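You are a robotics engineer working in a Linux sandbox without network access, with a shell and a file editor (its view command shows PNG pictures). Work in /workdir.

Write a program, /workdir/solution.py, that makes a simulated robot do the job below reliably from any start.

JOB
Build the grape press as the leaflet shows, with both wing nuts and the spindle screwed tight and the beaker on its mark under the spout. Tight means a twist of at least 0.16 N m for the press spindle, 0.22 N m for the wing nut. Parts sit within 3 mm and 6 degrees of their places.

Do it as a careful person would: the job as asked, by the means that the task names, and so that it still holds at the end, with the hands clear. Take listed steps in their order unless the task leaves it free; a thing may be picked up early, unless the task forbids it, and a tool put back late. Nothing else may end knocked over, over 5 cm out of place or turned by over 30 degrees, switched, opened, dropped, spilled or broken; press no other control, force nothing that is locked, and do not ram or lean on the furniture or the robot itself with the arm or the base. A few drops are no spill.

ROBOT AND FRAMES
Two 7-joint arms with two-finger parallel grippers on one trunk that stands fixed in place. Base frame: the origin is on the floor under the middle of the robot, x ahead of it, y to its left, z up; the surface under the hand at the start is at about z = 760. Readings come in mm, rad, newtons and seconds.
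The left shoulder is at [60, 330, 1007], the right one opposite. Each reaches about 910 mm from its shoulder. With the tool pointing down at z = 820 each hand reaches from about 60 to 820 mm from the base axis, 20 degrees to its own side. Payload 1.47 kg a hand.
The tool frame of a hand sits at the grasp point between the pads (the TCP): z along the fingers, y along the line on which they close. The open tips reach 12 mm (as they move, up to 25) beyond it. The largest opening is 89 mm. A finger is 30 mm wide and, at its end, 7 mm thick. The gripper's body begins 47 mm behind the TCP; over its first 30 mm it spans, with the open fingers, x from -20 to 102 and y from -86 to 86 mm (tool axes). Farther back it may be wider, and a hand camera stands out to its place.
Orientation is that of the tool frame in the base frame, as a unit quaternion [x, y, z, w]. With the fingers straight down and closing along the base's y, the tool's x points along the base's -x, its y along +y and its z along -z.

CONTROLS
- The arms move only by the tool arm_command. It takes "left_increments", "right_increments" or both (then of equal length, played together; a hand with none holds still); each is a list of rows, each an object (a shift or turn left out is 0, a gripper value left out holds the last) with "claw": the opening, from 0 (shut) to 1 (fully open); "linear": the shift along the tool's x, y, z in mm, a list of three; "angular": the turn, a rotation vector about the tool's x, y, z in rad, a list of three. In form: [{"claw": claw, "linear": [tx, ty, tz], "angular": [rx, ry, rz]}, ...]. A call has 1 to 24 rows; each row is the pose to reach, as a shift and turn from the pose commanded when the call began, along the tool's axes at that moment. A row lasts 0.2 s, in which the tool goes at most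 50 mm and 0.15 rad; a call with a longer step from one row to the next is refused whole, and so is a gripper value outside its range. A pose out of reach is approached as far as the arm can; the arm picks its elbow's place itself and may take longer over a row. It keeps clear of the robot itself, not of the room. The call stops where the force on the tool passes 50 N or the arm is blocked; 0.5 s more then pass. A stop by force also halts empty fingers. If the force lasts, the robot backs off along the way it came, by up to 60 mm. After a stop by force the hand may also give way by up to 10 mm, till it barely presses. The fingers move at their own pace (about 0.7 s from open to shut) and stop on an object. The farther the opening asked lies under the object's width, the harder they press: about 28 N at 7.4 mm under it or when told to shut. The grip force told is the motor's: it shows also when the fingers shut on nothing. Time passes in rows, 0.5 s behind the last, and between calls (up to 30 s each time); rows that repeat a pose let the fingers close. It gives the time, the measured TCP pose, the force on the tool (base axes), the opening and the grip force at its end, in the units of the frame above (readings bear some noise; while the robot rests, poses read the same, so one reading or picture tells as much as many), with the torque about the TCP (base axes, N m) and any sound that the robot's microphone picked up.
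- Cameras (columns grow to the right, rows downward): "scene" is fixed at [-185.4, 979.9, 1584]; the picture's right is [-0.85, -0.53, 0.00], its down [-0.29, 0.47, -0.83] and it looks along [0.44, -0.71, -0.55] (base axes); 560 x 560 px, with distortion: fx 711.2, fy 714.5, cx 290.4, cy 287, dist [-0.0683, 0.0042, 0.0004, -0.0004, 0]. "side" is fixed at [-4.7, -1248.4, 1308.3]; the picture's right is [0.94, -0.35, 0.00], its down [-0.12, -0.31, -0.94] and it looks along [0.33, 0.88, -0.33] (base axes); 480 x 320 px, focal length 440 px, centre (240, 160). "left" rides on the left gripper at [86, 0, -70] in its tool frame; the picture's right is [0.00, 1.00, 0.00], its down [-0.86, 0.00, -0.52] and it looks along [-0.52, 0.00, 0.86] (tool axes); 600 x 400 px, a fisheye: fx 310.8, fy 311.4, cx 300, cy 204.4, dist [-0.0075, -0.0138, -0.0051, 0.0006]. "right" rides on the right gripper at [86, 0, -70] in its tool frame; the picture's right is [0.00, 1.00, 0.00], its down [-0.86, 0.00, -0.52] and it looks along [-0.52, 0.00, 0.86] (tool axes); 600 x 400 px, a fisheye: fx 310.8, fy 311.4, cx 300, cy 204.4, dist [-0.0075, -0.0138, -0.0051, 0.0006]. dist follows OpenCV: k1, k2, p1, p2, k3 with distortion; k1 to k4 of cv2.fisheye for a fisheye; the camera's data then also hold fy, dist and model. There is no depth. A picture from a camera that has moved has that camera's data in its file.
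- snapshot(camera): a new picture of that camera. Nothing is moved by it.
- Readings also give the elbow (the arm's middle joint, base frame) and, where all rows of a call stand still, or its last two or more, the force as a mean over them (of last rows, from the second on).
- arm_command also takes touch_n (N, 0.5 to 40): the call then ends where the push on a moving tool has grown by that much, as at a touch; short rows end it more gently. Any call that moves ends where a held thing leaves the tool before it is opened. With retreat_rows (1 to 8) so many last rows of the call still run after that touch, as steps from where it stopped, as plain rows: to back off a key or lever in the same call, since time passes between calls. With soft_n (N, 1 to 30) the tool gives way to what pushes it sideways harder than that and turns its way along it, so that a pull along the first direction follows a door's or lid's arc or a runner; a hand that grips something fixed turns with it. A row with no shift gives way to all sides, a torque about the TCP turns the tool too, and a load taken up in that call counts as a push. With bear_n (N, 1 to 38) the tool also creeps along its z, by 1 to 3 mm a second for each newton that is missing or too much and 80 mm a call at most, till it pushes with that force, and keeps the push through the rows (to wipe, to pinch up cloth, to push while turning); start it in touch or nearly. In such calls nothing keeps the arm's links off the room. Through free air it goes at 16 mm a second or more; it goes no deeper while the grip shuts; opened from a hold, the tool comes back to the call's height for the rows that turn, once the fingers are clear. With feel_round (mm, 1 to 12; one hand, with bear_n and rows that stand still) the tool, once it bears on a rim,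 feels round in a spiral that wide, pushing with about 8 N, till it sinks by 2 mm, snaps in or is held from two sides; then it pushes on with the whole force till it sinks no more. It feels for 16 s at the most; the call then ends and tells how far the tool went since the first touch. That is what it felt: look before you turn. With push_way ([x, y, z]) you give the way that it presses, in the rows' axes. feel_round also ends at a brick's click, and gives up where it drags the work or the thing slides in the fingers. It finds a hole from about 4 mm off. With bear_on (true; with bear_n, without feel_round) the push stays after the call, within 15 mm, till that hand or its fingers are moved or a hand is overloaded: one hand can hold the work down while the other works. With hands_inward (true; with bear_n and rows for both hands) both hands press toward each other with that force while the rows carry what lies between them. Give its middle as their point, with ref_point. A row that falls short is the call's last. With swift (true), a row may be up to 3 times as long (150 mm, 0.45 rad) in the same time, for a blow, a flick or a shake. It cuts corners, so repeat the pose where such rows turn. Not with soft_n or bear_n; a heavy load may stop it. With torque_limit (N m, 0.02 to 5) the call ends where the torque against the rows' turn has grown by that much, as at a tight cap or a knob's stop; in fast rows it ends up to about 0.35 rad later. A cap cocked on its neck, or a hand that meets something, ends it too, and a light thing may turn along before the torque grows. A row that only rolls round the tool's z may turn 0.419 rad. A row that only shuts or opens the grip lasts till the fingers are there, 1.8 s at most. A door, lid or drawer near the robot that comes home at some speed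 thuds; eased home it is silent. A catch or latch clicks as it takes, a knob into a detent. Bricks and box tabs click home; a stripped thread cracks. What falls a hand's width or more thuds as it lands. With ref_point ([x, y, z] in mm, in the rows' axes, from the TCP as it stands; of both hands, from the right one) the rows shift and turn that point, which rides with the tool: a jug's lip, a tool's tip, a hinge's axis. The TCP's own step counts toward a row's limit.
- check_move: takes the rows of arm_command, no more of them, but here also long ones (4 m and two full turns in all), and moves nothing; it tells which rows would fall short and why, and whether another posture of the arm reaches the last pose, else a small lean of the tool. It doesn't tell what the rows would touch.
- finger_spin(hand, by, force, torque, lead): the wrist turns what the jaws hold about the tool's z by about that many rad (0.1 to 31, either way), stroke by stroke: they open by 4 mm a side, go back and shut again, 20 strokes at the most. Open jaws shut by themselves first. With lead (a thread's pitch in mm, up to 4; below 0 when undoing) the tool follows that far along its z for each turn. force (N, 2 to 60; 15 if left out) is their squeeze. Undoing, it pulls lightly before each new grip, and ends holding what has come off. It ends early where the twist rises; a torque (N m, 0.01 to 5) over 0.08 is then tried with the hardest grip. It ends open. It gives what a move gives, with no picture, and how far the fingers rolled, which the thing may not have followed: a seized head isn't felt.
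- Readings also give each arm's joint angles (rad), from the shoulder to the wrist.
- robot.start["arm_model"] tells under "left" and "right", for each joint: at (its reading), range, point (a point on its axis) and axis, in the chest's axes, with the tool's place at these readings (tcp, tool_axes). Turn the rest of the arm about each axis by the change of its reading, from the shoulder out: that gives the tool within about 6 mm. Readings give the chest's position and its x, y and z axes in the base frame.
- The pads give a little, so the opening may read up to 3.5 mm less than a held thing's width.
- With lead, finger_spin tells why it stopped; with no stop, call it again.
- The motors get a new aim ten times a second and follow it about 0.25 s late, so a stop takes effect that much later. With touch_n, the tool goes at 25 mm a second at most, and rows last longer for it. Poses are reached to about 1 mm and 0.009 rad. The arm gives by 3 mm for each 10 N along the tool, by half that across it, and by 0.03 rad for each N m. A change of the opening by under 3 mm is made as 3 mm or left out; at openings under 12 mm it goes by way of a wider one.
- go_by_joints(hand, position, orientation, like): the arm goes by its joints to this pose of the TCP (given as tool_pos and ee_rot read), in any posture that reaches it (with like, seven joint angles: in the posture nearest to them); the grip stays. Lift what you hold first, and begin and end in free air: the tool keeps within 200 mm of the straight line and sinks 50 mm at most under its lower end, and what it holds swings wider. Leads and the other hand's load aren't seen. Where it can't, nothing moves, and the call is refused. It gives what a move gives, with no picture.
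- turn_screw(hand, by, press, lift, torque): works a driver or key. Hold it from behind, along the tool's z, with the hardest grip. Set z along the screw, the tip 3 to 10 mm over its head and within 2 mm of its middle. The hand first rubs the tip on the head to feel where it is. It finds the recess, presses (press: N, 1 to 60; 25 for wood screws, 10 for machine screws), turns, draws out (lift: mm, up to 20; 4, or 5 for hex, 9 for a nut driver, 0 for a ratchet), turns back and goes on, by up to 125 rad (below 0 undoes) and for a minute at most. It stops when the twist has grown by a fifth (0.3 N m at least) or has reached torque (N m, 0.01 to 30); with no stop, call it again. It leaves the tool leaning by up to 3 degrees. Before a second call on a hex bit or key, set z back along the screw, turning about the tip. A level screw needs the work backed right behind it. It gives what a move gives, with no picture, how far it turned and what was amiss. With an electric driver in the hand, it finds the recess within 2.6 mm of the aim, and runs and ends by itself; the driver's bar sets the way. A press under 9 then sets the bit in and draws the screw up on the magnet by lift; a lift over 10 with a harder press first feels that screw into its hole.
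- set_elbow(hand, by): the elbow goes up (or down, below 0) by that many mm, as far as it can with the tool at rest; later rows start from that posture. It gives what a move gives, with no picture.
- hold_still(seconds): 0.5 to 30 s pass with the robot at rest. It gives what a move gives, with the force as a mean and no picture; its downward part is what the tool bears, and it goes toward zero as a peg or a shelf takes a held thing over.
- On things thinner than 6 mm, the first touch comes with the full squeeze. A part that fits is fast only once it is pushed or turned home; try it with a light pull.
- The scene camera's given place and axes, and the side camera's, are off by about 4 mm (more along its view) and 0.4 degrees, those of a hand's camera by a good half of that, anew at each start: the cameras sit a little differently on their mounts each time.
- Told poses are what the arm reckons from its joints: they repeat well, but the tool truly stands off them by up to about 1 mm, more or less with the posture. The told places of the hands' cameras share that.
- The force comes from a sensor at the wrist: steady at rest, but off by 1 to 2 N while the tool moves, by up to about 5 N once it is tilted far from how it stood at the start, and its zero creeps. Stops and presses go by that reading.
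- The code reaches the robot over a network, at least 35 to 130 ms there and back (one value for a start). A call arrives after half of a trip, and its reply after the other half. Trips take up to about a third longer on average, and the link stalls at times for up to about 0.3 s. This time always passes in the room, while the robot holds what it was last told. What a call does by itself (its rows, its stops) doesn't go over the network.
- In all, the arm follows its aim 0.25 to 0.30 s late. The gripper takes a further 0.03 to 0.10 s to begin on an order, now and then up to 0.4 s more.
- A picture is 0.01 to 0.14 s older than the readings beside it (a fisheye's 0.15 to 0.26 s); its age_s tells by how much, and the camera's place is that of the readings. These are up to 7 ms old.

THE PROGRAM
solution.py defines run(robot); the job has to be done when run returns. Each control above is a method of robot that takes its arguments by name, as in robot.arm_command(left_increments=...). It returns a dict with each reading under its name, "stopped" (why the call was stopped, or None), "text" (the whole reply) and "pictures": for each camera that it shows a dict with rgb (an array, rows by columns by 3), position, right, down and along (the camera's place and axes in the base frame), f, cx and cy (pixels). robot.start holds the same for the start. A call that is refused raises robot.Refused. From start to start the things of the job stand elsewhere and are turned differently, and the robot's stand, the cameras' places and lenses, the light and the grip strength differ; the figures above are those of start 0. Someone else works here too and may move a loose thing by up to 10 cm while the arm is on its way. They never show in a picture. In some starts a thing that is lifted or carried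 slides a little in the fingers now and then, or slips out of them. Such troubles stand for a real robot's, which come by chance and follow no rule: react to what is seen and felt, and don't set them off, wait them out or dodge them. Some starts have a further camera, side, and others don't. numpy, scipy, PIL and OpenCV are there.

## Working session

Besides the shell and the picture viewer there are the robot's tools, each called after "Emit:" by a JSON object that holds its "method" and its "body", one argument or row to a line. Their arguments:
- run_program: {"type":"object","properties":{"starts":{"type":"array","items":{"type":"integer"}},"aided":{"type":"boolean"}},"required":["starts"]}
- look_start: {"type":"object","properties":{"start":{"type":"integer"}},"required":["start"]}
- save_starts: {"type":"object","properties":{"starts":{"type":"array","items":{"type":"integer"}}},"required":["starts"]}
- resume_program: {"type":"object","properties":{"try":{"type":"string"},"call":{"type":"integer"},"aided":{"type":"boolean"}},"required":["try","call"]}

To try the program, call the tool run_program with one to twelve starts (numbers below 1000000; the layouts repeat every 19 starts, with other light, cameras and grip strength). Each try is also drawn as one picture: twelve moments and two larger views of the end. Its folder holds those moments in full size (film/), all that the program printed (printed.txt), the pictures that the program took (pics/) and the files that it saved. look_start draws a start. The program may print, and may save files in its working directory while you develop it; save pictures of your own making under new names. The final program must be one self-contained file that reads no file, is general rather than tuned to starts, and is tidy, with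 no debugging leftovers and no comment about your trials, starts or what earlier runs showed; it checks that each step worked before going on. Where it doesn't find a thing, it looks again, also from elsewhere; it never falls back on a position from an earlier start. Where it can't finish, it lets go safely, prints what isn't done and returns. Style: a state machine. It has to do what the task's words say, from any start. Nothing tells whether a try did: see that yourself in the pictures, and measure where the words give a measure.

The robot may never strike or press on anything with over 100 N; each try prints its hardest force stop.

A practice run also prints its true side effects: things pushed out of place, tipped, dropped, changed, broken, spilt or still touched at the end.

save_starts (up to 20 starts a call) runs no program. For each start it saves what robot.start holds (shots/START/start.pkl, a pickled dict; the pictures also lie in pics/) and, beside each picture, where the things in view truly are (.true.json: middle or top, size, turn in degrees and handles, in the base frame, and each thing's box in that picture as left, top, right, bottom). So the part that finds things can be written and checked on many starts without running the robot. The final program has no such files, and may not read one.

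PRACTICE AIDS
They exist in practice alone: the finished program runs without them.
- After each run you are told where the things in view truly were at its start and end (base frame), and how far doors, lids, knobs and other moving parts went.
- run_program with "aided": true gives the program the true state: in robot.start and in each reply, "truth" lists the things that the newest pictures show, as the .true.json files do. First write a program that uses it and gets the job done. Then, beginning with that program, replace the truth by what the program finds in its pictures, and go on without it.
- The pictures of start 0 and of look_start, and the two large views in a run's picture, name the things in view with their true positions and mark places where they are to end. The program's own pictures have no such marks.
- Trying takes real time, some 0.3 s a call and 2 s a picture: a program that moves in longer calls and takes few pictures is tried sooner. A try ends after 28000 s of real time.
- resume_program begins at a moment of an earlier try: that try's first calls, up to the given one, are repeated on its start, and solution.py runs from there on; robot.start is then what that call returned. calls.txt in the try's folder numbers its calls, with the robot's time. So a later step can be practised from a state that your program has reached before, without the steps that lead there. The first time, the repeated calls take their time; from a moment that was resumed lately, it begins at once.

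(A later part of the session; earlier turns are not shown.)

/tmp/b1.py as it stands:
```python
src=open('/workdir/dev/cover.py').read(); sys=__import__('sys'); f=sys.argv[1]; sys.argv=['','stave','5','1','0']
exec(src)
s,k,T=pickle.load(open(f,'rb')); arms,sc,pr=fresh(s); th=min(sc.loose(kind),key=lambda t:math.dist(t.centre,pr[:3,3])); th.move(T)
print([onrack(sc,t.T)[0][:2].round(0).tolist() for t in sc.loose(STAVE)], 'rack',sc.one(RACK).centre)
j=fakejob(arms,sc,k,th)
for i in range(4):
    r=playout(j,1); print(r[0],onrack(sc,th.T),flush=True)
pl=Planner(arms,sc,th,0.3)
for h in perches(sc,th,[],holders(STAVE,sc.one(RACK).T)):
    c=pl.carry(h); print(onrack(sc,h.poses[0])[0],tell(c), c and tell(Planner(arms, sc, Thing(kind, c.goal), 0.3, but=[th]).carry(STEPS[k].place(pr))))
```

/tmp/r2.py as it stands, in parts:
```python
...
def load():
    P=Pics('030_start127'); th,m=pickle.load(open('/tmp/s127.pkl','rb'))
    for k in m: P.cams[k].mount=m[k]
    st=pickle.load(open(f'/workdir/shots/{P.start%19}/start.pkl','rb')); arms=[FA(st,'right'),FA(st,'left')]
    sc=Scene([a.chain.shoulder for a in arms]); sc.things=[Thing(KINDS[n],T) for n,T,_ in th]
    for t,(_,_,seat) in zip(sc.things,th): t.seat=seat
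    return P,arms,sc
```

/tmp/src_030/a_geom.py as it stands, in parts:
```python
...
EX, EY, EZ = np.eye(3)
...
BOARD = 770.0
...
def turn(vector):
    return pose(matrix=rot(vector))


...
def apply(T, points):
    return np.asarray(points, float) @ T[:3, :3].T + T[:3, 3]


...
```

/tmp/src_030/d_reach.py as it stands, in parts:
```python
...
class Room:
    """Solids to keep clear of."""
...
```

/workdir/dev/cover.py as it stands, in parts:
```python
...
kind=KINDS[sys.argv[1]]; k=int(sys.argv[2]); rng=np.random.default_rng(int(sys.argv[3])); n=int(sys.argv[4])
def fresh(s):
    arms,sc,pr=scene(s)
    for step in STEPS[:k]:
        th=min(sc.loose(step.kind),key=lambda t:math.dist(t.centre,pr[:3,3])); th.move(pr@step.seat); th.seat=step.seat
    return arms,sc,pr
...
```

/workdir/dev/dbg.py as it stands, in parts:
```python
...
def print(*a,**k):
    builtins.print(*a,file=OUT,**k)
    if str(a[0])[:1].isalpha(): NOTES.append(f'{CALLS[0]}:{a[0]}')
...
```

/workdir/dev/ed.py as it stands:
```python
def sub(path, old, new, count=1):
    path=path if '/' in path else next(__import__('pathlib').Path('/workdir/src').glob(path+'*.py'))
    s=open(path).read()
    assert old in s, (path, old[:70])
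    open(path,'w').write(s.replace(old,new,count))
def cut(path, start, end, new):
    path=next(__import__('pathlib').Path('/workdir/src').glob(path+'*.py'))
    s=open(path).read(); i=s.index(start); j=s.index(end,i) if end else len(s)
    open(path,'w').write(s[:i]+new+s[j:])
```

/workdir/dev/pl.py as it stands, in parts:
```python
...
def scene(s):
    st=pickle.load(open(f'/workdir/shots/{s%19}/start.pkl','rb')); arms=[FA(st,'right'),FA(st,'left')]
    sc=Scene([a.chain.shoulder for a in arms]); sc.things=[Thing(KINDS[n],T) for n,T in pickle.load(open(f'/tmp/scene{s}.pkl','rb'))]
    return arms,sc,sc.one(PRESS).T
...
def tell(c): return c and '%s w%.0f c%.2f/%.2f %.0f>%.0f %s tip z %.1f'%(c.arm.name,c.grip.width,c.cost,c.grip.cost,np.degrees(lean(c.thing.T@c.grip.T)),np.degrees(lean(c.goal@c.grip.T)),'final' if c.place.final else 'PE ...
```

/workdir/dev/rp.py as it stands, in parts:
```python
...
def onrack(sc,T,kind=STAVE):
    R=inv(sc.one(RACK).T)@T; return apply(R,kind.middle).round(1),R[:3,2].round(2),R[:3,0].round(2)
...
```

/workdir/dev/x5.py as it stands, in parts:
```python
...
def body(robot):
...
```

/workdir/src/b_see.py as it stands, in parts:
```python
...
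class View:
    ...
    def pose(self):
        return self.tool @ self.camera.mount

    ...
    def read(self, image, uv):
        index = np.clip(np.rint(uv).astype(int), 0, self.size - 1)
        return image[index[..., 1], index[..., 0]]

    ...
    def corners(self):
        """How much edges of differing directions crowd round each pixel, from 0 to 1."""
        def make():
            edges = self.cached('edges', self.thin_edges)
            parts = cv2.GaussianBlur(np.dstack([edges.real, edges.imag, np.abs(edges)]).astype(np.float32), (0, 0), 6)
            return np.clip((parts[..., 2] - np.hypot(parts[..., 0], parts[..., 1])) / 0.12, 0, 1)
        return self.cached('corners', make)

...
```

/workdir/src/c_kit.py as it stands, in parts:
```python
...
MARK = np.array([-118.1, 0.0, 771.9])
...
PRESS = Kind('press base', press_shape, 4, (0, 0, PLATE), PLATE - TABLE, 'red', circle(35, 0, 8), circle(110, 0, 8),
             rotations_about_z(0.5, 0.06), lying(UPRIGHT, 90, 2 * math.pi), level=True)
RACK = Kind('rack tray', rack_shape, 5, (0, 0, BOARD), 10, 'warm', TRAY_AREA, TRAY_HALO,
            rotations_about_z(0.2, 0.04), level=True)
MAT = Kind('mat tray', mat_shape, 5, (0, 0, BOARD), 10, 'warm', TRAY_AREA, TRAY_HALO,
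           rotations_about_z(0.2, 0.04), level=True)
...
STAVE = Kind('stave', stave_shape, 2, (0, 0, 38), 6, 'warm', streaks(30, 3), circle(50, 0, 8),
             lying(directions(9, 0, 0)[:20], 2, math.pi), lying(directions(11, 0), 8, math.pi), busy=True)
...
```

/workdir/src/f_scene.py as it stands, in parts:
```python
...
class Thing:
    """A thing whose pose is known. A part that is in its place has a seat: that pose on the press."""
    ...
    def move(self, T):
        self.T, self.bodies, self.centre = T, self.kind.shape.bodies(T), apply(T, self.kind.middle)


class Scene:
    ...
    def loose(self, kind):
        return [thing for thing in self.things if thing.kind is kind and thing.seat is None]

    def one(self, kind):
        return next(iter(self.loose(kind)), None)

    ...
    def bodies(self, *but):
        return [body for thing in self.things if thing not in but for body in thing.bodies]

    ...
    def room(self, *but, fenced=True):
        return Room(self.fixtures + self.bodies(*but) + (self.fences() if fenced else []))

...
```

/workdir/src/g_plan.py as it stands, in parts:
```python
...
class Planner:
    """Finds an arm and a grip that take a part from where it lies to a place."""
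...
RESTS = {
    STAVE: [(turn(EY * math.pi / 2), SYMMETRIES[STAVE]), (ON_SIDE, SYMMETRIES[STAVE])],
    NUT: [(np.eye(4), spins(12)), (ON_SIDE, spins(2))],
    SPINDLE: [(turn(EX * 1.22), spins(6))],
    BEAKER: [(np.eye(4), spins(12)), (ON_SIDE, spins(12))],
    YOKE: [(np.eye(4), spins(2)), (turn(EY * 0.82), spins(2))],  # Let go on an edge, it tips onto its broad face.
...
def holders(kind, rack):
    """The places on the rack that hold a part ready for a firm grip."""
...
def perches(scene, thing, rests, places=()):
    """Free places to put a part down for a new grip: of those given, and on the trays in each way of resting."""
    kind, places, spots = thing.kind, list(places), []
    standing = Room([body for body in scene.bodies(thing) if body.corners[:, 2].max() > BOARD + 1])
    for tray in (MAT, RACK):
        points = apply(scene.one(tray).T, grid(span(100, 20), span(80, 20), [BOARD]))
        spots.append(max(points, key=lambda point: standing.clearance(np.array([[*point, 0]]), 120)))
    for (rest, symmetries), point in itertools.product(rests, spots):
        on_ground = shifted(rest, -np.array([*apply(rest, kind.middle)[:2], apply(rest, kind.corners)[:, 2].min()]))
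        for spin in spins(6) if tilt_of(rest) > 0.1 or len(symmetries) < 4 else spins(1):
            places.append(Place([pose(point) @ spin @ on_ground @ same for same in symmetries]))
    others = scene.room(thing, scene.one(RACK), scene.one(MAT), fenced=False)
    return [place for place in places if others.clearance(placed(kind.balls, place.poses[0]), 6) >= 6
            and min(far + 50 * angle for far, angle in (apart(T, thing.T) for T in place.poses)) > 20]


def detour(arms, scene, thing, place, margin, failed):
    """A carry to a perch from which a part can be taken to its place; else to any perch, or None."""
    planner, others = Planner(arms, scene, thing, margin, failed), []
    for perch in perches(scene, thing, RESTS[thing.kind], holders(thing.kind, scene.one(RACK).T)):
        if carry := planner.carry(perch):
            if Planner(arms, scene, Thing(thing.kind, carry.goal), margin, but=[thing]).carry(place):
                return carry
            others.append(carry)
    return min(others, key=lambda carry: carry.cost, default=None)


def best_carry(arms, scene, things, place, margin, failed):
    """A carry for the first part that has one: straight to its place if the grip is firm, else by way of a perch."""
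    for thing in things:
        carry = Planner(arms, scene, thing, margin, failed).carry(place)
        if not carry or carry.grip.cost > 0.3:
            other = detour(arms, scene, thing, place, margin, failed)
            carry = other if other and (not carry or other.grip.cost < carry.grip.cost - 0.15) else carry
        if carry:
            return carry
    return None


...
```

```bash
cd /workdir; cat > /tmp/e5.py <<'EOF'
exec(open('/workdir/dev/ed.py').read())
cut('g_','def detour(','def best_carry(','''def detour(arms, scene, thing, place, margin, failed):
    """A carry to a perch from which a part can be taken to its place, else to a holder; else to any perch, or None."""
    planner, others = Planner(arms, scene, thing, margin, failed), []
    free = perches(scene, thing, [], holders(thing.kind, scene.one(RACK).T))
    for carry in filter(None, map(planner.carry, perches(scene, thing, RESTS[thing.kind], free))):
        onward = Planner(arms, scene, Thing(thing.kind, carry.goal), margin, but=[thing])
        if onward.carry(place):
            return carry
        others.append((carry, onward))
    others.sort(key=lambda pair: pair[0].cost)
    promising = (carry for carry, onward in others if any(map(onward.carry, free)))
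    return next(promising, others[0][0]) if others else None


''')
EOF
python3 /tmp/e5.py; sed -i 's/^pl=Planner.*/sys.exit()/' /tmp/b1.py
time (OPENBLAS_NUM_THREADS=1 timeout -s INT 560 python3 /tmp/b1.py /tmp/bad_tave_1_17.pkl > /tmp/o1.txt 2>&1 & OPENBLAS_NUM_THREADS=1 timeout -s INT 560 python3 /tmp/b1.py /tmp/bad_tave_1_36.pkl; wait; cat /tmp/o1.txt)
```

```text
[[5.0, -332.0], [-125.0, 52.0], [-125.0, 104.0], [-70.0, 52.0], [-70.0, 104.0]] rack [403.59 268.48 769.94]
right w51 c3.90/0.83 60>60 PERCH tip z 848.2 (array([ -79.8, -538. ,  774.4]), array([0.15, 0.99, 0.  ]), array([ 0.,  0., -1.]))
left w28 c0.95/0.10 0>0 PERCH tip z 770.4 (array([ -79.8, -538. ,  774.4]), array([1., 0., 0.]), array([ 0.,  0., -1.]))
right w28 c2.91/0.87 15>75 PERCH tip z 774.5 (array([ -70.4, -104. ,  808. ]), array([-0.,  0.,  1.]), array([ 1.,  0., -0.]))
right w9 c0.37/0.26 0>0 final tip z 820.9 (array([ -70.4, -104. ,  808. ]), array([-0.,  0.,  1.]), array([ 1.,  0., -0.]))
[[50.0, -266.0], [-125.0, 52.0], [-125.0, 104.0], [-71.0, 52.0], [-70.0, 104.0]] rack [402.52 169.16 769.95]
drag (array([  39.4, -284.6,  838.4]), array([ 0.36, -0.93,  0.  ]), array([ 0., -0., -1.]))
left w28 c1.96/0.82 15>15 PERCH tip z 838.3 (array([ -79.1, -537.9,  774.4]), array([ 0.5 , -0.86,  0.  ]), array([ 0., -0., -1.]))
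left w28 c1.79/0.82 15>15 PERCH tip z 774.3 (array([ -79.1, -537.9,  774.4]), array([-0.5 , -0.87, -0.  ]), array([ 0., -0., -1.]))
left w28 c1.79/0.82 15>15 PERCH tip z 774.3 (array([ -79.1, -537.9,  774.4]), array([ 0.5 , -0.86,  0.  ]), array([ 0., -0., -1.]))
real	1m34.332s
user	2m24.796s
sys	0m0.120s
```

```bash
cd /workdir; cat > /tmp/b2.py <<'EOF'
src=open('/workdir/dev/cover.py').read(); sys=__import__('sys'); f=sys.argv[1]; sys.argv=['','stave','5','1','0']
exec(src)
s,k,T=pickle.load(open(f,'rb')); arms,sc,pr=fresh(s); th=min(sc.loose(kind),key=lambda t:math.dist(t.centre,pr[:3,3]))
rack=sc.one(RACK).T
th.move(rack@pose((-79.1,-537.9,774.5))@turn(EZ*-1.04)@turn(EY*math.pi/2)@pose((0,0,-38)))
print([(t.kind.name,t.centre.round(0)) for t in sc.things if t.kind is not STAVE])
pl=Planner(arms,sc,th,0.3); free=perches(sc,th,[],holders(STAVE,rack))
for h in perches(sc,th,RESTS[STAVE]):
    c=pl.carry(h); print(onrack(sc,h.poses[0]),tell(c), c and [tell(Planner(arms, sc, Thing(kind, c.goal), 0.3, but=[th]).carry(x)) for x in free[:2]],flush=True)
EOF
OPENBLAS_NUM_THREADS=1 timeout -s INT 560 python3 /tmp/b2.py /tmp/bad_tave_1_17.pkl | sed 's/array//g' | cut -c1-220
```

```text
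[('press base', ([ 451., -119.,  834.])), ('leaflet', ([ 691., -119.,  891.])), ('rack tray', ([403., 169., 770.])), ('mat tray', ([ 401., -408.,  770.])), ('yoke', ([393., 169., 779.])), ('plunger', ([493., 239., 815.])
(([ -79.1, -537.9,  774.4]), ([1., 0., 0.]), ([ 0., -0., -1.])) None None
(([ -79.1, -537.9,  774.4]), ([0.5 , 0.87, 0.  ]), ([ 0., -0., -1.])) left w28 c1.78/0.82 15>15 PERCH tip z 774.4 [None, None]
(([ -79.1, -537.9,  774.4]), ([-1., -0., -0.]), ([ 0., -0., -1.])) None None
(([ -79.1, -537.9,  774.4]), ([-0.5 , -0.87, -0.  ]), ([ 0., -0., -1.])) left w28 c1.78/0.82 15>15 PERCH tip z 774.4 [None, None]
(([ -79.1, -537.9,  783.9]), ([ 0., -1.,  0.]), ([1., 0., 0.])) None None
(([ -79.1, -537.9,  783.9]), ([ 0.87, -0.5 ,  0.  ]), ([0.5 , 0.87, 0.  ])) None None
(([ -79.1, -537.9,  783.9]), ([0.86, 0.5 , 0.  ]), ([-0.5 ,  0.86, -0.  ])) None None
(([ -79.1, -537.9,  783.9]), ([-0.,  1., -0.]), ([-1., -0., -0.])) None None
(([ -79.1, -537.9,  783.9]), ([-0.87,  0.5 , -0.  ]), ([-0.5 , -0.87, -0.  ])) None None
(([ -79.1, -537.9,  783.9]), ([-0.86, -0.5 , -0.  ]), ([ 0.5 , -0.86,  0.  ])) None None
(([ 40.,   0., 784.]), ([ 0., -1.,  0.]), ([1., 0., 0.])) None None
(([ 40.,   0., 784.]), ([-0.,  1., -0.]), ([-1., -0., -0.])) None None
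```

```bash
cd /workdir; cat > /tmp/e6.py <<'EOF'
exec(open('/workdir/dev/ed.py').read())
sub('g_','''    """Free places to put a part down for a new grip: of those given, and on the trays in each way of resting."""''',
'''    """Free places to put a part down for a new grip: of those given, and on the boards in each way of resting."""''')
sub('g_','''    for (rest, symmetries), point in itertools.product(rests, spots):
''','''    spots += list(apply(scene.one(PRESS).T, [MARK + (0, y, 0) for y in (70, -70)]))
    for (rest, symmetries), point in itertools.product(rests, spots):
''')
sub('g_','''    others = scene.room(thing, scene.one(RACK), scene.one(MAT), fenced=False)
''','''    others = Room(body for body in scene.bodies(thing, scene.one(RACK)) if body.corners[:, 2].max() > BOARD + 3)
''')
EOF
python3 /tmp/e6.py; sed -n '/^def perches/,/^def detour/p' src/g_plan.py
time (OPENBLAS_NUM_THREADS=1 timeout -s INT 560 python3 /tmp/b1.py /tmp/bad_tave_1_17.pkl > /tmp/o1.txt 2>&1 & OPENBLAS_NUM_THREADS=1 timeout -s INT 560 python3 /tmp/b1.py /tmp/bad_tave_1_36.pkl; wait; cat /tmp/o1.txt)
```

```text
def perches(scene, thing, rests, places=()):
    """Free places to put a part down for a new grip: of those given, and on the boards in each way of resting."""
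    kind, places, spots = thing.kind, list(places), []
    standing = Room([body for body in scene.bodies(thing) if body.corners[:, 2].max() > BOARD + 1])
    for tray in (MAT, RACK):
        points = apply(scene.one(tray).T, grid(span(100, 20), span(80, 20), [BOARD]))
        spots.append(max(points, key=lambda point: standing.clearance(np.array([[*point, 0]]), 120)))
    spots += list(apply(scene.one(PRESS).T, [MARK + (0, y, 0) for y in (70, -70)]))
    for (rest, symmetries), point in itertools.product(rests, spots):
        on_ground = shifted(rest, -np.array([*apply(rest, kind.middle)[:2], apply(rest, kind.corners)[:, 2].min()]))
        for spin in spins(6) if tilt_of(rest) > 0.1 or len(symmetries) < 4 else spins(1):
            places.append(Place([pose(point) @ spin @ on_ground @ same for same in symmetries]))
    others = Room(body for body in scene.bodies(thing, scene.one(RACK)) if body.corners[:, 2].max() > BOARD + 3)
    return [place for place in places if others.clearance(placed(kind.balls, place.poses[0]), 6) >= 6
            and min(far + 50 * angle for far, angle in (apart(T, thing.T) for T in place.poses)) > 20]


def detour(arms, scene, thing, place, margin, failed):
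[[5.0, -332.0], [-125.0, 52.0], [-125.0, 104.0], [-70.0, 52.0], [-70.0, 104.0]] rack [403.59 268.48 769.94]
right w51 c3.90/0.83 60>60 PERCH tip z 848.2 (array([ -79.8, -538. ,  774.4]), array([0.15, 0.99, 0.  ]), array([ 0.,  0., -1.]))
left w28 c0.95/0.10 0>0 PERCH tip z 770.4 (array([ -79.8, -538. ,  774.4]), array([1., 0., 0.]), array([ 0.,  0., -1.]))
right w28 c2.91/0.87 15>75 PERCH tip z 774.5 (array([ -70.4, -104. ,  808. ]), array([-0.,  0.,  1.]), array([ 1.,  0., -0.]))
right w9 c0.37/0.26 0>0 final tip z 820.9 (array([ -70.4, -104. ,  808. ]), array([-0.,  0.,  1.]), array([ 1.,  0., -0.]))
[[50.0, -266.0], [-125.0, 52.0], [-125.0, 104.0], [-71.0, 52.0], [-70.0, 104.0]] rack [402.52 169.16 769.95]
drag (array([  39.4, -284.6,  838.4]), array([ 0.36, -0.93,  0.  ]), array([ 0., -0., -1.]))
right w28 c1.22/0.47 0>0 PERCH tip z 834.4 (array([ -68.3, -218.4,  776.4]), array([-1., -0., -0.]), array([ 0., -0., -1.]))
right w28 c2.02/0.47 15>75 PERCH tip z 774.8 (array([ -70.4, -104. ,  808. ]), array([0., 0., 1.]), array([1., 0., 0.]))
right w9 c0.37/0.26 0>0 final tip z 821.0 (array([ -70.4, -104. ,  808. ]), array([0., 0., 1.]), array([1., 0., 0.]))
real	1m15.023s
user	2m1.691s
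sys	0m0.133s
```

```bash
cd /workdir && ls && wc -l src/*.py && cat mk.sh && ls runs | tail -20
```

```text
dev
mk.sh
pics
runs
shots
solution.py
src
start0
tool_list.py
   280 src/a_geom.py
   293 src/b_see.py
   220 src/c_kit.py
    92 src/c_spot.py
   169 src/d_reach.py
   109 src/e_arm.py
   196 src/f_scene.py
   343 src/g_plan.py
    61 src/h_steps.py
   162 src/i_pilot.py
   496 src/j_job.py
  2421 total
#!/bin/bash
# ./mk.sh            -> final program;  ./mk.sh d ["extra python"] -> with debug layer
cd /workdir
if [ -n "$1" ]; then cat src/*.py dev/dbg.py > solution.py; echo "$2" >> solution.py; else cat src/*.py > solution.py; fi
python3 -c "import ast;ast.parse(open('solution.py').read())"; python3 -m pyflakes solution.py 2>/dev/null | head; wc -l solution.py
028_start114
028_start115
028_start116
028_start117
028_start118
029_start108
030_start119
030_start120
030_start121
030_start122
030_start123
030_start124
030_start125
030_start126
030_start127
030_start128
030_start129
030_start130
031_start130
032_start127
```

```bash
cd /workdir && cat src/g_plan.py
```

```text
# ---------------------------------------------------------------- grips

FREE = 20.0
SLACK = 10.0
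ACROSS_X = turn(EZ * math.pi / 2)


def lean(T):
    """How far a tool is from pointing straight down."""
    return math.pi - tilt_of(T)


class Grip:
    """A way to hold a part: the tool's pose in the part's frame, and how far the fingers may stop short of it."""

    def __init__(self, pinch, T, cost, spare):
        self.T, self.cost, self.spare = T, cost, spare
        self.width, self.least, self.risk = pinch.width, pinch.least, pinch.risk


class Pinch:
    """Two opposite faces of a part, across the y of a frame; xs and zs bound where they may be held.

    skew: how far each face lies aside of the other, along x. risk: how readily the part turns out of the pinch.
    least: the smallest opening at which the shut fingers still hold the part.
    """

    TURNS = [turn(EY * k * math.pi / 12) @ turn(EZ * flip) for k in range(24) for flip in (0, math.pi)]

    def __init__(self, T, width, xs, zs, cost=0.0, skew=0.0, step=2.5, risk=0.0, least=None):
        self.T, self.width, self.cost, self.step, self.risk = T, width, cost, step, risk
        self.least = least or max(0.45 * width, width - 6)
        self.patches = np.array([grid(np.linspace(*xs, 5) + side * skew, [0], np.linspace(*zs, 5)) for side in (-1, 1)])

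    @functools.cache
    def grips(self, k):
        """The grips with the tool in the k-th turn about the closing axis, the firmest first."""
        x, _, z = np.moveaxis(self.patches @ self.TURNS[k][:3, :3], 2, 0)
        out = []
        for aside, depth in grid(span(15, 1.2 * self.step), np.arange(z.min() + 2, z.max() + 8, self.step)):
            inside = np.minimum(15 - np.abs(x - x.mean() - aside), np.minimum(depth - z, 34 - depth + z))
            cover = np.clip(inside / 4, 0, 1).mean(1).min()
            if cover > 0.25:
                tcp = pose((x.mean() + aside, 0, depth - finger_tip(self.width)))
                cost = self.risk + 1.5 * (1 - cover) ** 2 + 0.012 * abs(aside) + 0.003 * (depth - z.min())
                out.append(Grip(self, self.T @ self.TURNS[k] @ tcp, cost, np.clip(depth - z.min() - 7, 3, 6)))
        return sorted(out, key=lambda grip: grip.cost)


def rough_pinches(thing, heading):
    """Level pinches across a part as it lies, from all round, whatever faces they meet."""
    for spin in spins(18, math.pi):
        T = inv(thing.T) @ flat(*thing.centre, heading) @ spin
        corners = apply(inv(T), thing.kind.corners)
        ends = corners[[corners[:, 1].argmin(), corners[:, 1].argmax()]]
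        width, askew = ends[1, 1] - ends[0, 1], np.linalg.norm((ends[1] - ends[0])[::2])
        if width < OPEN - SLACK:
            yield Pinch(T @ pose(ends.mean(0)), width, (-3, 3), (-3, 3), askew / width, step=1.5, least=2.5)


def spins(count, period=2 * math.pi):
    return [turn(EZ * period * k / count) for k in range(count)]


def flips(height):
    return [np.eye(4), pose((0, 0, height), rot(EX * math.pi))]


PINCHES = {
    STAVE: [Pinch(flip @ across, width, (-half, half), zs, cost + extra) for flip in flips(76)
            for across, width, half, cost in ((ACROSS_X, 9, 12, 0), (np.eye(4), 28, 3, 0.2))
            for zs, extra in (((54, 73), 0), ((34, 54), 0.5))]
    + [Pinch(pose((0, 0, 38), rot(EX * math.pi / 2)), 76, (-2.5, 2.5), (-12, 12), 1, step=1.5)],
    HOOP: [Pinch(spin, 7, (69, 88), (1, 15)) for spin in spins(2)]
    + [Pinch(spin @ pose((0, 64.5, 0)), 5.3, (-10, 10), (1, 15), 1) for spin in spins(8)],
    RING: [Pinch(spin, 7, (69, 88), (1, 13)) for spin in spins(2)]
    + [Pinch(spin @ pose((0, 59.5, 0)), 15, (-10, 10), (5, 19), 1) for spin in spins(8)],
    PLUNGER: [Pinch(spin, 24, (0, 0), zs, cost) for spin in spins(6, math.pi)
              for zs, cost in (((57, 75), 0), ((35, 55), 0.5))],
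    YOKE: [Pinch(ACROSS_X, 30, (x - 10, x + 10), (2, 17), abs(x) / 80) for x in (0, -40, 40)]
    + [Pinch(pose((x, 0, 9), rot(EX * math.pi / 2)), 18, (-4, 4), (-10, 10), 0.5) for x in (-10, 10)],
    NUT: [Pinch(turn(EZ * roll) @ ACROSS_X, 39.7, (-0.5, 0.5), (15, 21), 0, 13 * roll, 1, 4 * abs(roll))
          for roll in (0, -0.13, 0.13, -0.26, 0.26)]
    + [Pinch(np.eye(4), 17, (-2, 2), (4, 12), 0.1)]
    + [Pinch(pose((0, 0, 11.1), rot(EX * math.pi / 2)), 22.2, xs, (-1.5, 1.5), cost, skew, 1.2)
       for xs, skew, cost in (((-1, 1), 10.5, 0.2), ((7, 12), 0, 0.8), ((-12, -7), 0, 0.8))],
    SPINDLE: [Pinch(spin, width, (0, 0), zs, cost) for spin in spins(12, math.pi)
              for width, zs, cost in ((51.5, (-2, 11), 0), (21.4, (-17, -6), 0.6), (9.5, (-45, -25), 1))]
    + [Pinch(spin @ pose((0, 0, 4.1), rot(EX * math.pi / 2)), 15.8, (-8, 8), (13, 23), 0.7) for spin in spins(12)],
    BEAKER: [Pinch(spin, 48, (0, 0), (14, 34)) for spin in spins(6, math.pi)],
}
SYMMETRIES = {
    STAVE: [spin @ flip for spin in spins(2) for flip in flips(76)],
    HOOP: [spin @ flip for spin in spins(2) for flip in flips(16)],
    RING: spins(2), YOKE: spins(2), PLUNGER: spins(12), NUT: spins(12), SPINDLE: spins(12), BEAKER: spins(12),
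}


# ---------------------------------------------------------------- planning a carry

class Place:
    """Where a part is to be put down: the poses that will do, how deep it sinks in, and its way in from aside."""

    def __init__(self, poses, entry=0.0, aside=np.zeros(3), final=False):
        self.poses, self.entry, self.aside, self.final = poses, entry, aside, final


class Carry:
    """A planned carry. The ways are rows of tool poses from the work out into free air."""

    def __init__(self, cost, arm, thing, grip, place, goal, ways, postures):
        self.cost, self.arm, self.thing, self.grip, self.place, self.goal = cost, arm, thing, grip, place, goal
        self.approach, self.lift, self.lower, self.leave = ways
        self.q_pick, self.q_place = postures


def load_balls(gap, kind=None, hold=None):
    """Balls round the hand and the part in it, in the tool's frame."""
    hand = hand_balls(round(gap), False)[0]
    return hand if kind is None else np.vstack([hand, placed(kind.balls, hold)])


def way_out(T, direction, room, balls, least=30.0):
    """Tool poses along a direction, up to the first one in free air."""
    way = [T]
    for far in np.arange(15, 240, 15):
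        way.append(shifted(T, far * direction))
        if far >= least and room.clearance(placed(balls, way[-1]), FREE) >= FREE:
            return way
    return None


class Planner:
    """Finds an arm and a grip that take a part from where it lies to a place."""

    def __init__(self, arms, scene, thing, margin, failed=(), but=(), pinches=()):
        self.arms, self.thing, self.margin, self.failed = arms, thing, margin, failed
        self.pinches = list(pinches) or PINCHES[thing.kind]
        self.room = scene.room(thing, *but, fenced=margin > 0)
        self.own = Room(thing.kind.shape.solids)
        self.measured, self.reached = {}, {}

    @staticmethod
    def bearing(T):
        return tuple(np.rint(T[:3, :2].ravel() * 40))

    def postures(self, arm, T):
        key = (arm, *np.rint(T[:3, 3] / 40), self.bearing(T))
        if key not in self.reached:
            self.reached[key] = arm.chain.postures(T)
        return self.reached[key]

    def clearance(self, room, tool, gap):
        """The hand's clearance. A pose too near one that was found cramped needs no measuring."""
        earlier = self.measured.setdefault((room, gap, self.bearing(tool)), [])
        for position, clearance in earlier:
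            far = math.dist(position, tool[:3, 3])
            if far < 0.3 or clearance + far < self.margin:
                return clearance
        earlier.append((tuple(tool[:3, 3]), room.hand_clearance(tool, gap, self.margin)))
        return earlier[-1][1]

    def elbow_room(self, grip, goal):
        """The hand's clearance at both ends together, or None if it doesn't fit in, open or shut."""
        least = [6.0, 6.0]
        for gap, (end, T) in itertools.product((grip.width + SLACK, grip.width), enumerate((self.thing.T, goal))):
            least[end] = min(least[end], self.clearance(self.room, T @ grip.T, gap))
            if least[end] < self.margin:
                return None
        return sum(least) if self.clearance(self.own, grip.T, grip.width + SLACK) >= self.margin else None

    def doubt(self, grip):
        """What speaks against a grip that is like those that have failed (each an arm and its tool's pose)."""
        gaps = [apart(self.thing.T @ grip.T, tool) for _, tool in self.failed]
        return sum(0.6 * max(0, 1 - far / 12 - angle / 0.5) for far, angle in gaps)

    def ways(self, grip, T, aside):
        """For the part at a pose: the ways out of the open hand and of the loaded hand, or None."""
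        kind, tool, gap = self.thing.kind, T @ grip.T, grip.width + SLACK
        empty = way_out(tool, -tool[:3, 2], Room(self.room.solids + kind.shape.bodies(T)), load_balls(gap), 45)
        loaded = way_out(shifted(tool, aside), EZ, self.room, load_balls(grip.width, kind, inv(grip.T)))
        if empty and loaded and all(self.clearance(self.room, step, width) >= self.margin - 0.7
                                    for width, way in ((grip.width, loaded), (gap, empty)) for step in way[:7]):
            return empty, loaded
        return None

    def posture(self, arm, first, second):
        """The strain and the posture with which an arm goes in along one way and out along another."""
        for q in self.postures(arm, first[0]):
            q = arm.chain.solve(first[-1], q, stiff=40)
            path = q is not None and arm.chain.follow([first[-1], first[0], second[-1]], q)
            if path and all(arm.chain.clear(q, load_balls(OPEN), self.room, 14) for q in path):
                return max(map(arm.chain.strain, path)), q
        return None

    def options(self, place):
        """The tool's turns at both ends that are worth trying, the most upright first."""
        out = []
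        for pinch in self.pinches:
            for k, turned in enumerate(Pinch.TURNS):
                tool = pinch.T @ turned
                if (low := lean(self.thing.T @ tool)) < 1.2:
                    out += [(pinch.cost + 0.7 * low ** 2 + 0.6 * high ** 2, pinch, k, goal)
                            for goal in place.poses if (high := lean(goal @ tool)) < 1.75]
        return sorted(out, key=lambda option: option[0])

    def carries(self, grip, place, goal, cost):
        """The carries with one grip, one for each arm that can do it."""
        arms = [arm for arm in self.arms if all(self.postures(arm, T @ grip.T) for T in (self.thing.T, goal))]
        near = apart(self.thing.T, goal)[0] < 25
        here = arms and self.ways(grip, self.thing.T, place.aside * near)
        there = here and self.ways(grip, goal, place.aside)
        for arm in arms if there else ():
            start = self.posture(arm, *here)
            end = start and self.posture(arm, *there[::-1])
            if end:
                bias = 0.1 * self.arms.index(arm) + 0.15 * sum(arm is failed for failed, _ in self.failed)
                yield Carry(cost + 0.4 * max(start[0], end[0]) ** 2 + bias, arm, self.thing,
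                            grip, place, goal, (*here, *there[::-1]), (start[1], end[1]))

    def carry(self, place):
        """The best carry to a place, or None."""
        found, bound = [], np.inf
        for base, pinch, k, goal in self.options(place):
            if base > bound or len(found) > 12:
                break
            fitting = []
            for grip in pinch.grips(k):
                if base + grip.cost > bound or len(fitting) > 8:
                    break
                if (room := self.elbow_room(grip, goal)) is not None:
                    fitting.append((base + grip.cost + 0.05 * (12 - room) + self.doubt(grip), grip))
            for cost, grip in sorted(fitting, key=lambda pair: pair[0])[:3]:
                if cost < bound and (carries := list(self.carries(grip, place, goal, cost))):
                    found += carries
                    bound = min(carry.cost for carry in found) - 0.08
                    break
        return min(found, key=lambda carry: carry.cost, default=None)

    def shove(self, table_edge):
        """An arm, its posture, a stroke of its shut fingers that brings the part out into the open, and their push.

        They push it from behind or else, bearing on its flat top, drag it along. None if they can do neither.
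        """
        thing = self.thing
        corners = apply(thing.T, thing.kind.corners)
        low, top = corners[:, 2].min(), corners[:, 2].max()
        walls = Room([table_edge, *(solid for solid in self.room.solids if solid.corners[:, 2].max() > low + 4)])

        def openness(*shifts):
            return np.mean([walls.clearance(placed(thing.kind.balls, shifted(thing.T, by)), 20) for by in shifts])
        ways = [(openness(8 * way, 18 * way, 30 * way) - openness(np.zeros(3)), way) for way in circle(1, 0, 12)]
        ways = [way for gain, way in sorted(ways, key=lambda pair: -pair[0]) if gain > 4]
        points = placed(thing.kind.balls, thing.T)[:, :3] - thing.centre
        starts = [(way, (points @ way)[np.abs(points @ np.cross(EZ, way)) < 18].min() - 15, z, 36, None)
                  for way in ways for z in np.arange(low + 2, top - 3, 2)]
        if top - low < 32 and Room(thing.bodies).ground(thing.centre[None, :2])[0] > top - 2:
            starts += [(way, 0, top, 22, 8) for way in ways]
        for (way, back, z, length, bear), side, arm in itertools.product(starts, (1, -1), self.arms):
            heading = math.atan2(side * way[0], -side * way[1])
            start = downward((*(thing.centre + back * way)[:2], z + finger_tip(0)), heading)
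            stroke = [shifted(start, share * length * way + up * EZ)
                      for share, up in ((0, 90), (0, 0), (0.5, 0), (1, 0), (1 if bear else 0.8, 90))]
            if all(self.room.hand_clearance(T, 0, 1) >= 1 for T in stroke):
                if posture := self.posture(arm, stroke[1::-1], stroke[3:]):
                    return arm, posture[1], stroke, bear
        return None


# ---------------------------------------------------------------- changing the grip

ON_SIDE = turn(EX * math.pi / 2)
RESTS = {
    STAVE: [(turn(EY * math.pi / 2), SYMMETRIES[STAVE]), (ON_SIDE, SYMMETRIES[STAVE])],
    NUT: [(np.eye(4), spins(12)), (ON_SIDE, spins(2))],
    SPINDLE: [(turn(EX * 1.22), spins(6))],
    BEAKER: [(np.eye(4), spins(12)), (ON_SIDE, spins(12))],
    YOKE: [(np.eye(4), spins(2)), (turn(EY * 0.82), spins(2))],  # Let go on an edge, it tips onto its broad face.
    **{kind: [(np.eye(4), SYMMETRIES[kind])] for kind in (HOOP, RING, PLUNGER)},
}


def holders(kind, rack):
    """The places on the rack that hold a part ready for a firm grip."""
    if kind is STAVE:
        return [Place([rack @ pose((x, y, BOARD)) @ same for same in SYMMETRIES[kind]], 15)
                for y in span(104, 52) for x in RAILS[::-1]]
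    if kind is NUT:
        return [Place([rack @ flat(x, y, 792.3, yaw) @ ON_SIDE @ same for same in spins(2)])
                for y in (-70, 20) for x in RAILS[::-1] for yaw in (0, math.pi)]
    return [Place([rack @ pose(BLOCK + 18 * EZ) @ same for same in spins(12)], 38)] if kind is SPINDLE else []


def perches(scene, thing, rests, places=()):
    """Free places to put a part down for a new grip: of those given, and on the boards in each way of resting."""
    kind, places, spots = thing.kind, list(places), []
    standing = Room([body for body in scene.bodies(thing) if body.corners[:, 2].max() > BOARD + 1])
    for tray in (MAT, RACK):
        points = apply(scene.one(tray).T, grid(span(100, 20), span(80, 20), [BOARD]))
        spots.append(max(points, key=lambda point: standing.clearance(np.array([[*point, 0]]), 120)))
    spots += list(apply(scene.one(PRESS).T, [MARK + (0, y, 0) for y in (70, -70)]))
    for (rest, symmetries), point in itertools.product(rests, spots):
        on_ground = shifted(rest, -np.array([*apply(rest, kind.middle)[:2], apply(rest, kind.corners)[:, 2].min()]))
        for spin in spins(6) if tilt_of(rest) > 0.1 or len(symmetries) < 4 else spins(1):
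            places.append(Place([pose(point) @ spin @ on_ground @ same for same in symmetries]))
    others = Room(body for body in scene.bodies(thing, scene.one(RACK)) if body.corners[:, 2].max() > BOARD + 3)
    return [place for place in places if others.clearance(placed(kind.balls, place.poses[0]), 6) >= 6
            and min(far + 50 * angle for far, angle in (apart(T, thing.T) for T in place.poses)) > 20]


def detour(arms, scene, thing, place, margin, failed):
    """A carry to a perch from which a part can be taken to its place, else to a holder; else to any perch, or None."""
    planner, others = Planner(arms, scene, thing, margin, failed), []
    free = perches(scene, thing, [], holders(thing.kind, scene.one(RACK).T))
    for carry in filter(None, map(planner.carry, perches(scene, thing, RESTS[thing.kind], free))):
        onward = Planner(arms, scene, Thing(thing.kind, carry.goal), margin, but=[thing])
        if onward.carry(place):
            return carry
        others.append((carry, onward))
    others.sort(key=lambda pair: pair[0].cost)
    promising = (carry for carry, onward in others if any(map(onward.carry, free)))
    return next(promising, others[0][0]) if others else None


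def best_carry(arms, scene, things, place, margin, failed):
    """A carry for the first part that has one: straight to its place if the grip is firm, else by way of a perch."""
    for thing in things:
        carry = Planner(arms, scene, thing, margin, failed).carry(place)
        if not carry or carry.grip.cost > 0.3:
            other = detour(arms, scene, thing, place, margin, failed)
            carry = other if other and (not carry or other.grip.cost < carry.grip.cost - 0.15) else carry
        if carry:
            return carry
    return None


def rough_carry(arms, scene, thing, margin, failed):
    """A carry of a part that lies too cramped for its proper grips, just as it lies, out into the open."""
    planner = Planner(arms, scene, thing, margin, failed, pinches=rough_pinches(thing, yaw_of(scene.one(RACK).T)))
    carries = (planner.carry(perch) for perch in perches(scene, thing, [(pose(matrix=thing.T[:3, :3]), spins(1))]))
    return next(filter(None, carries), None)
```

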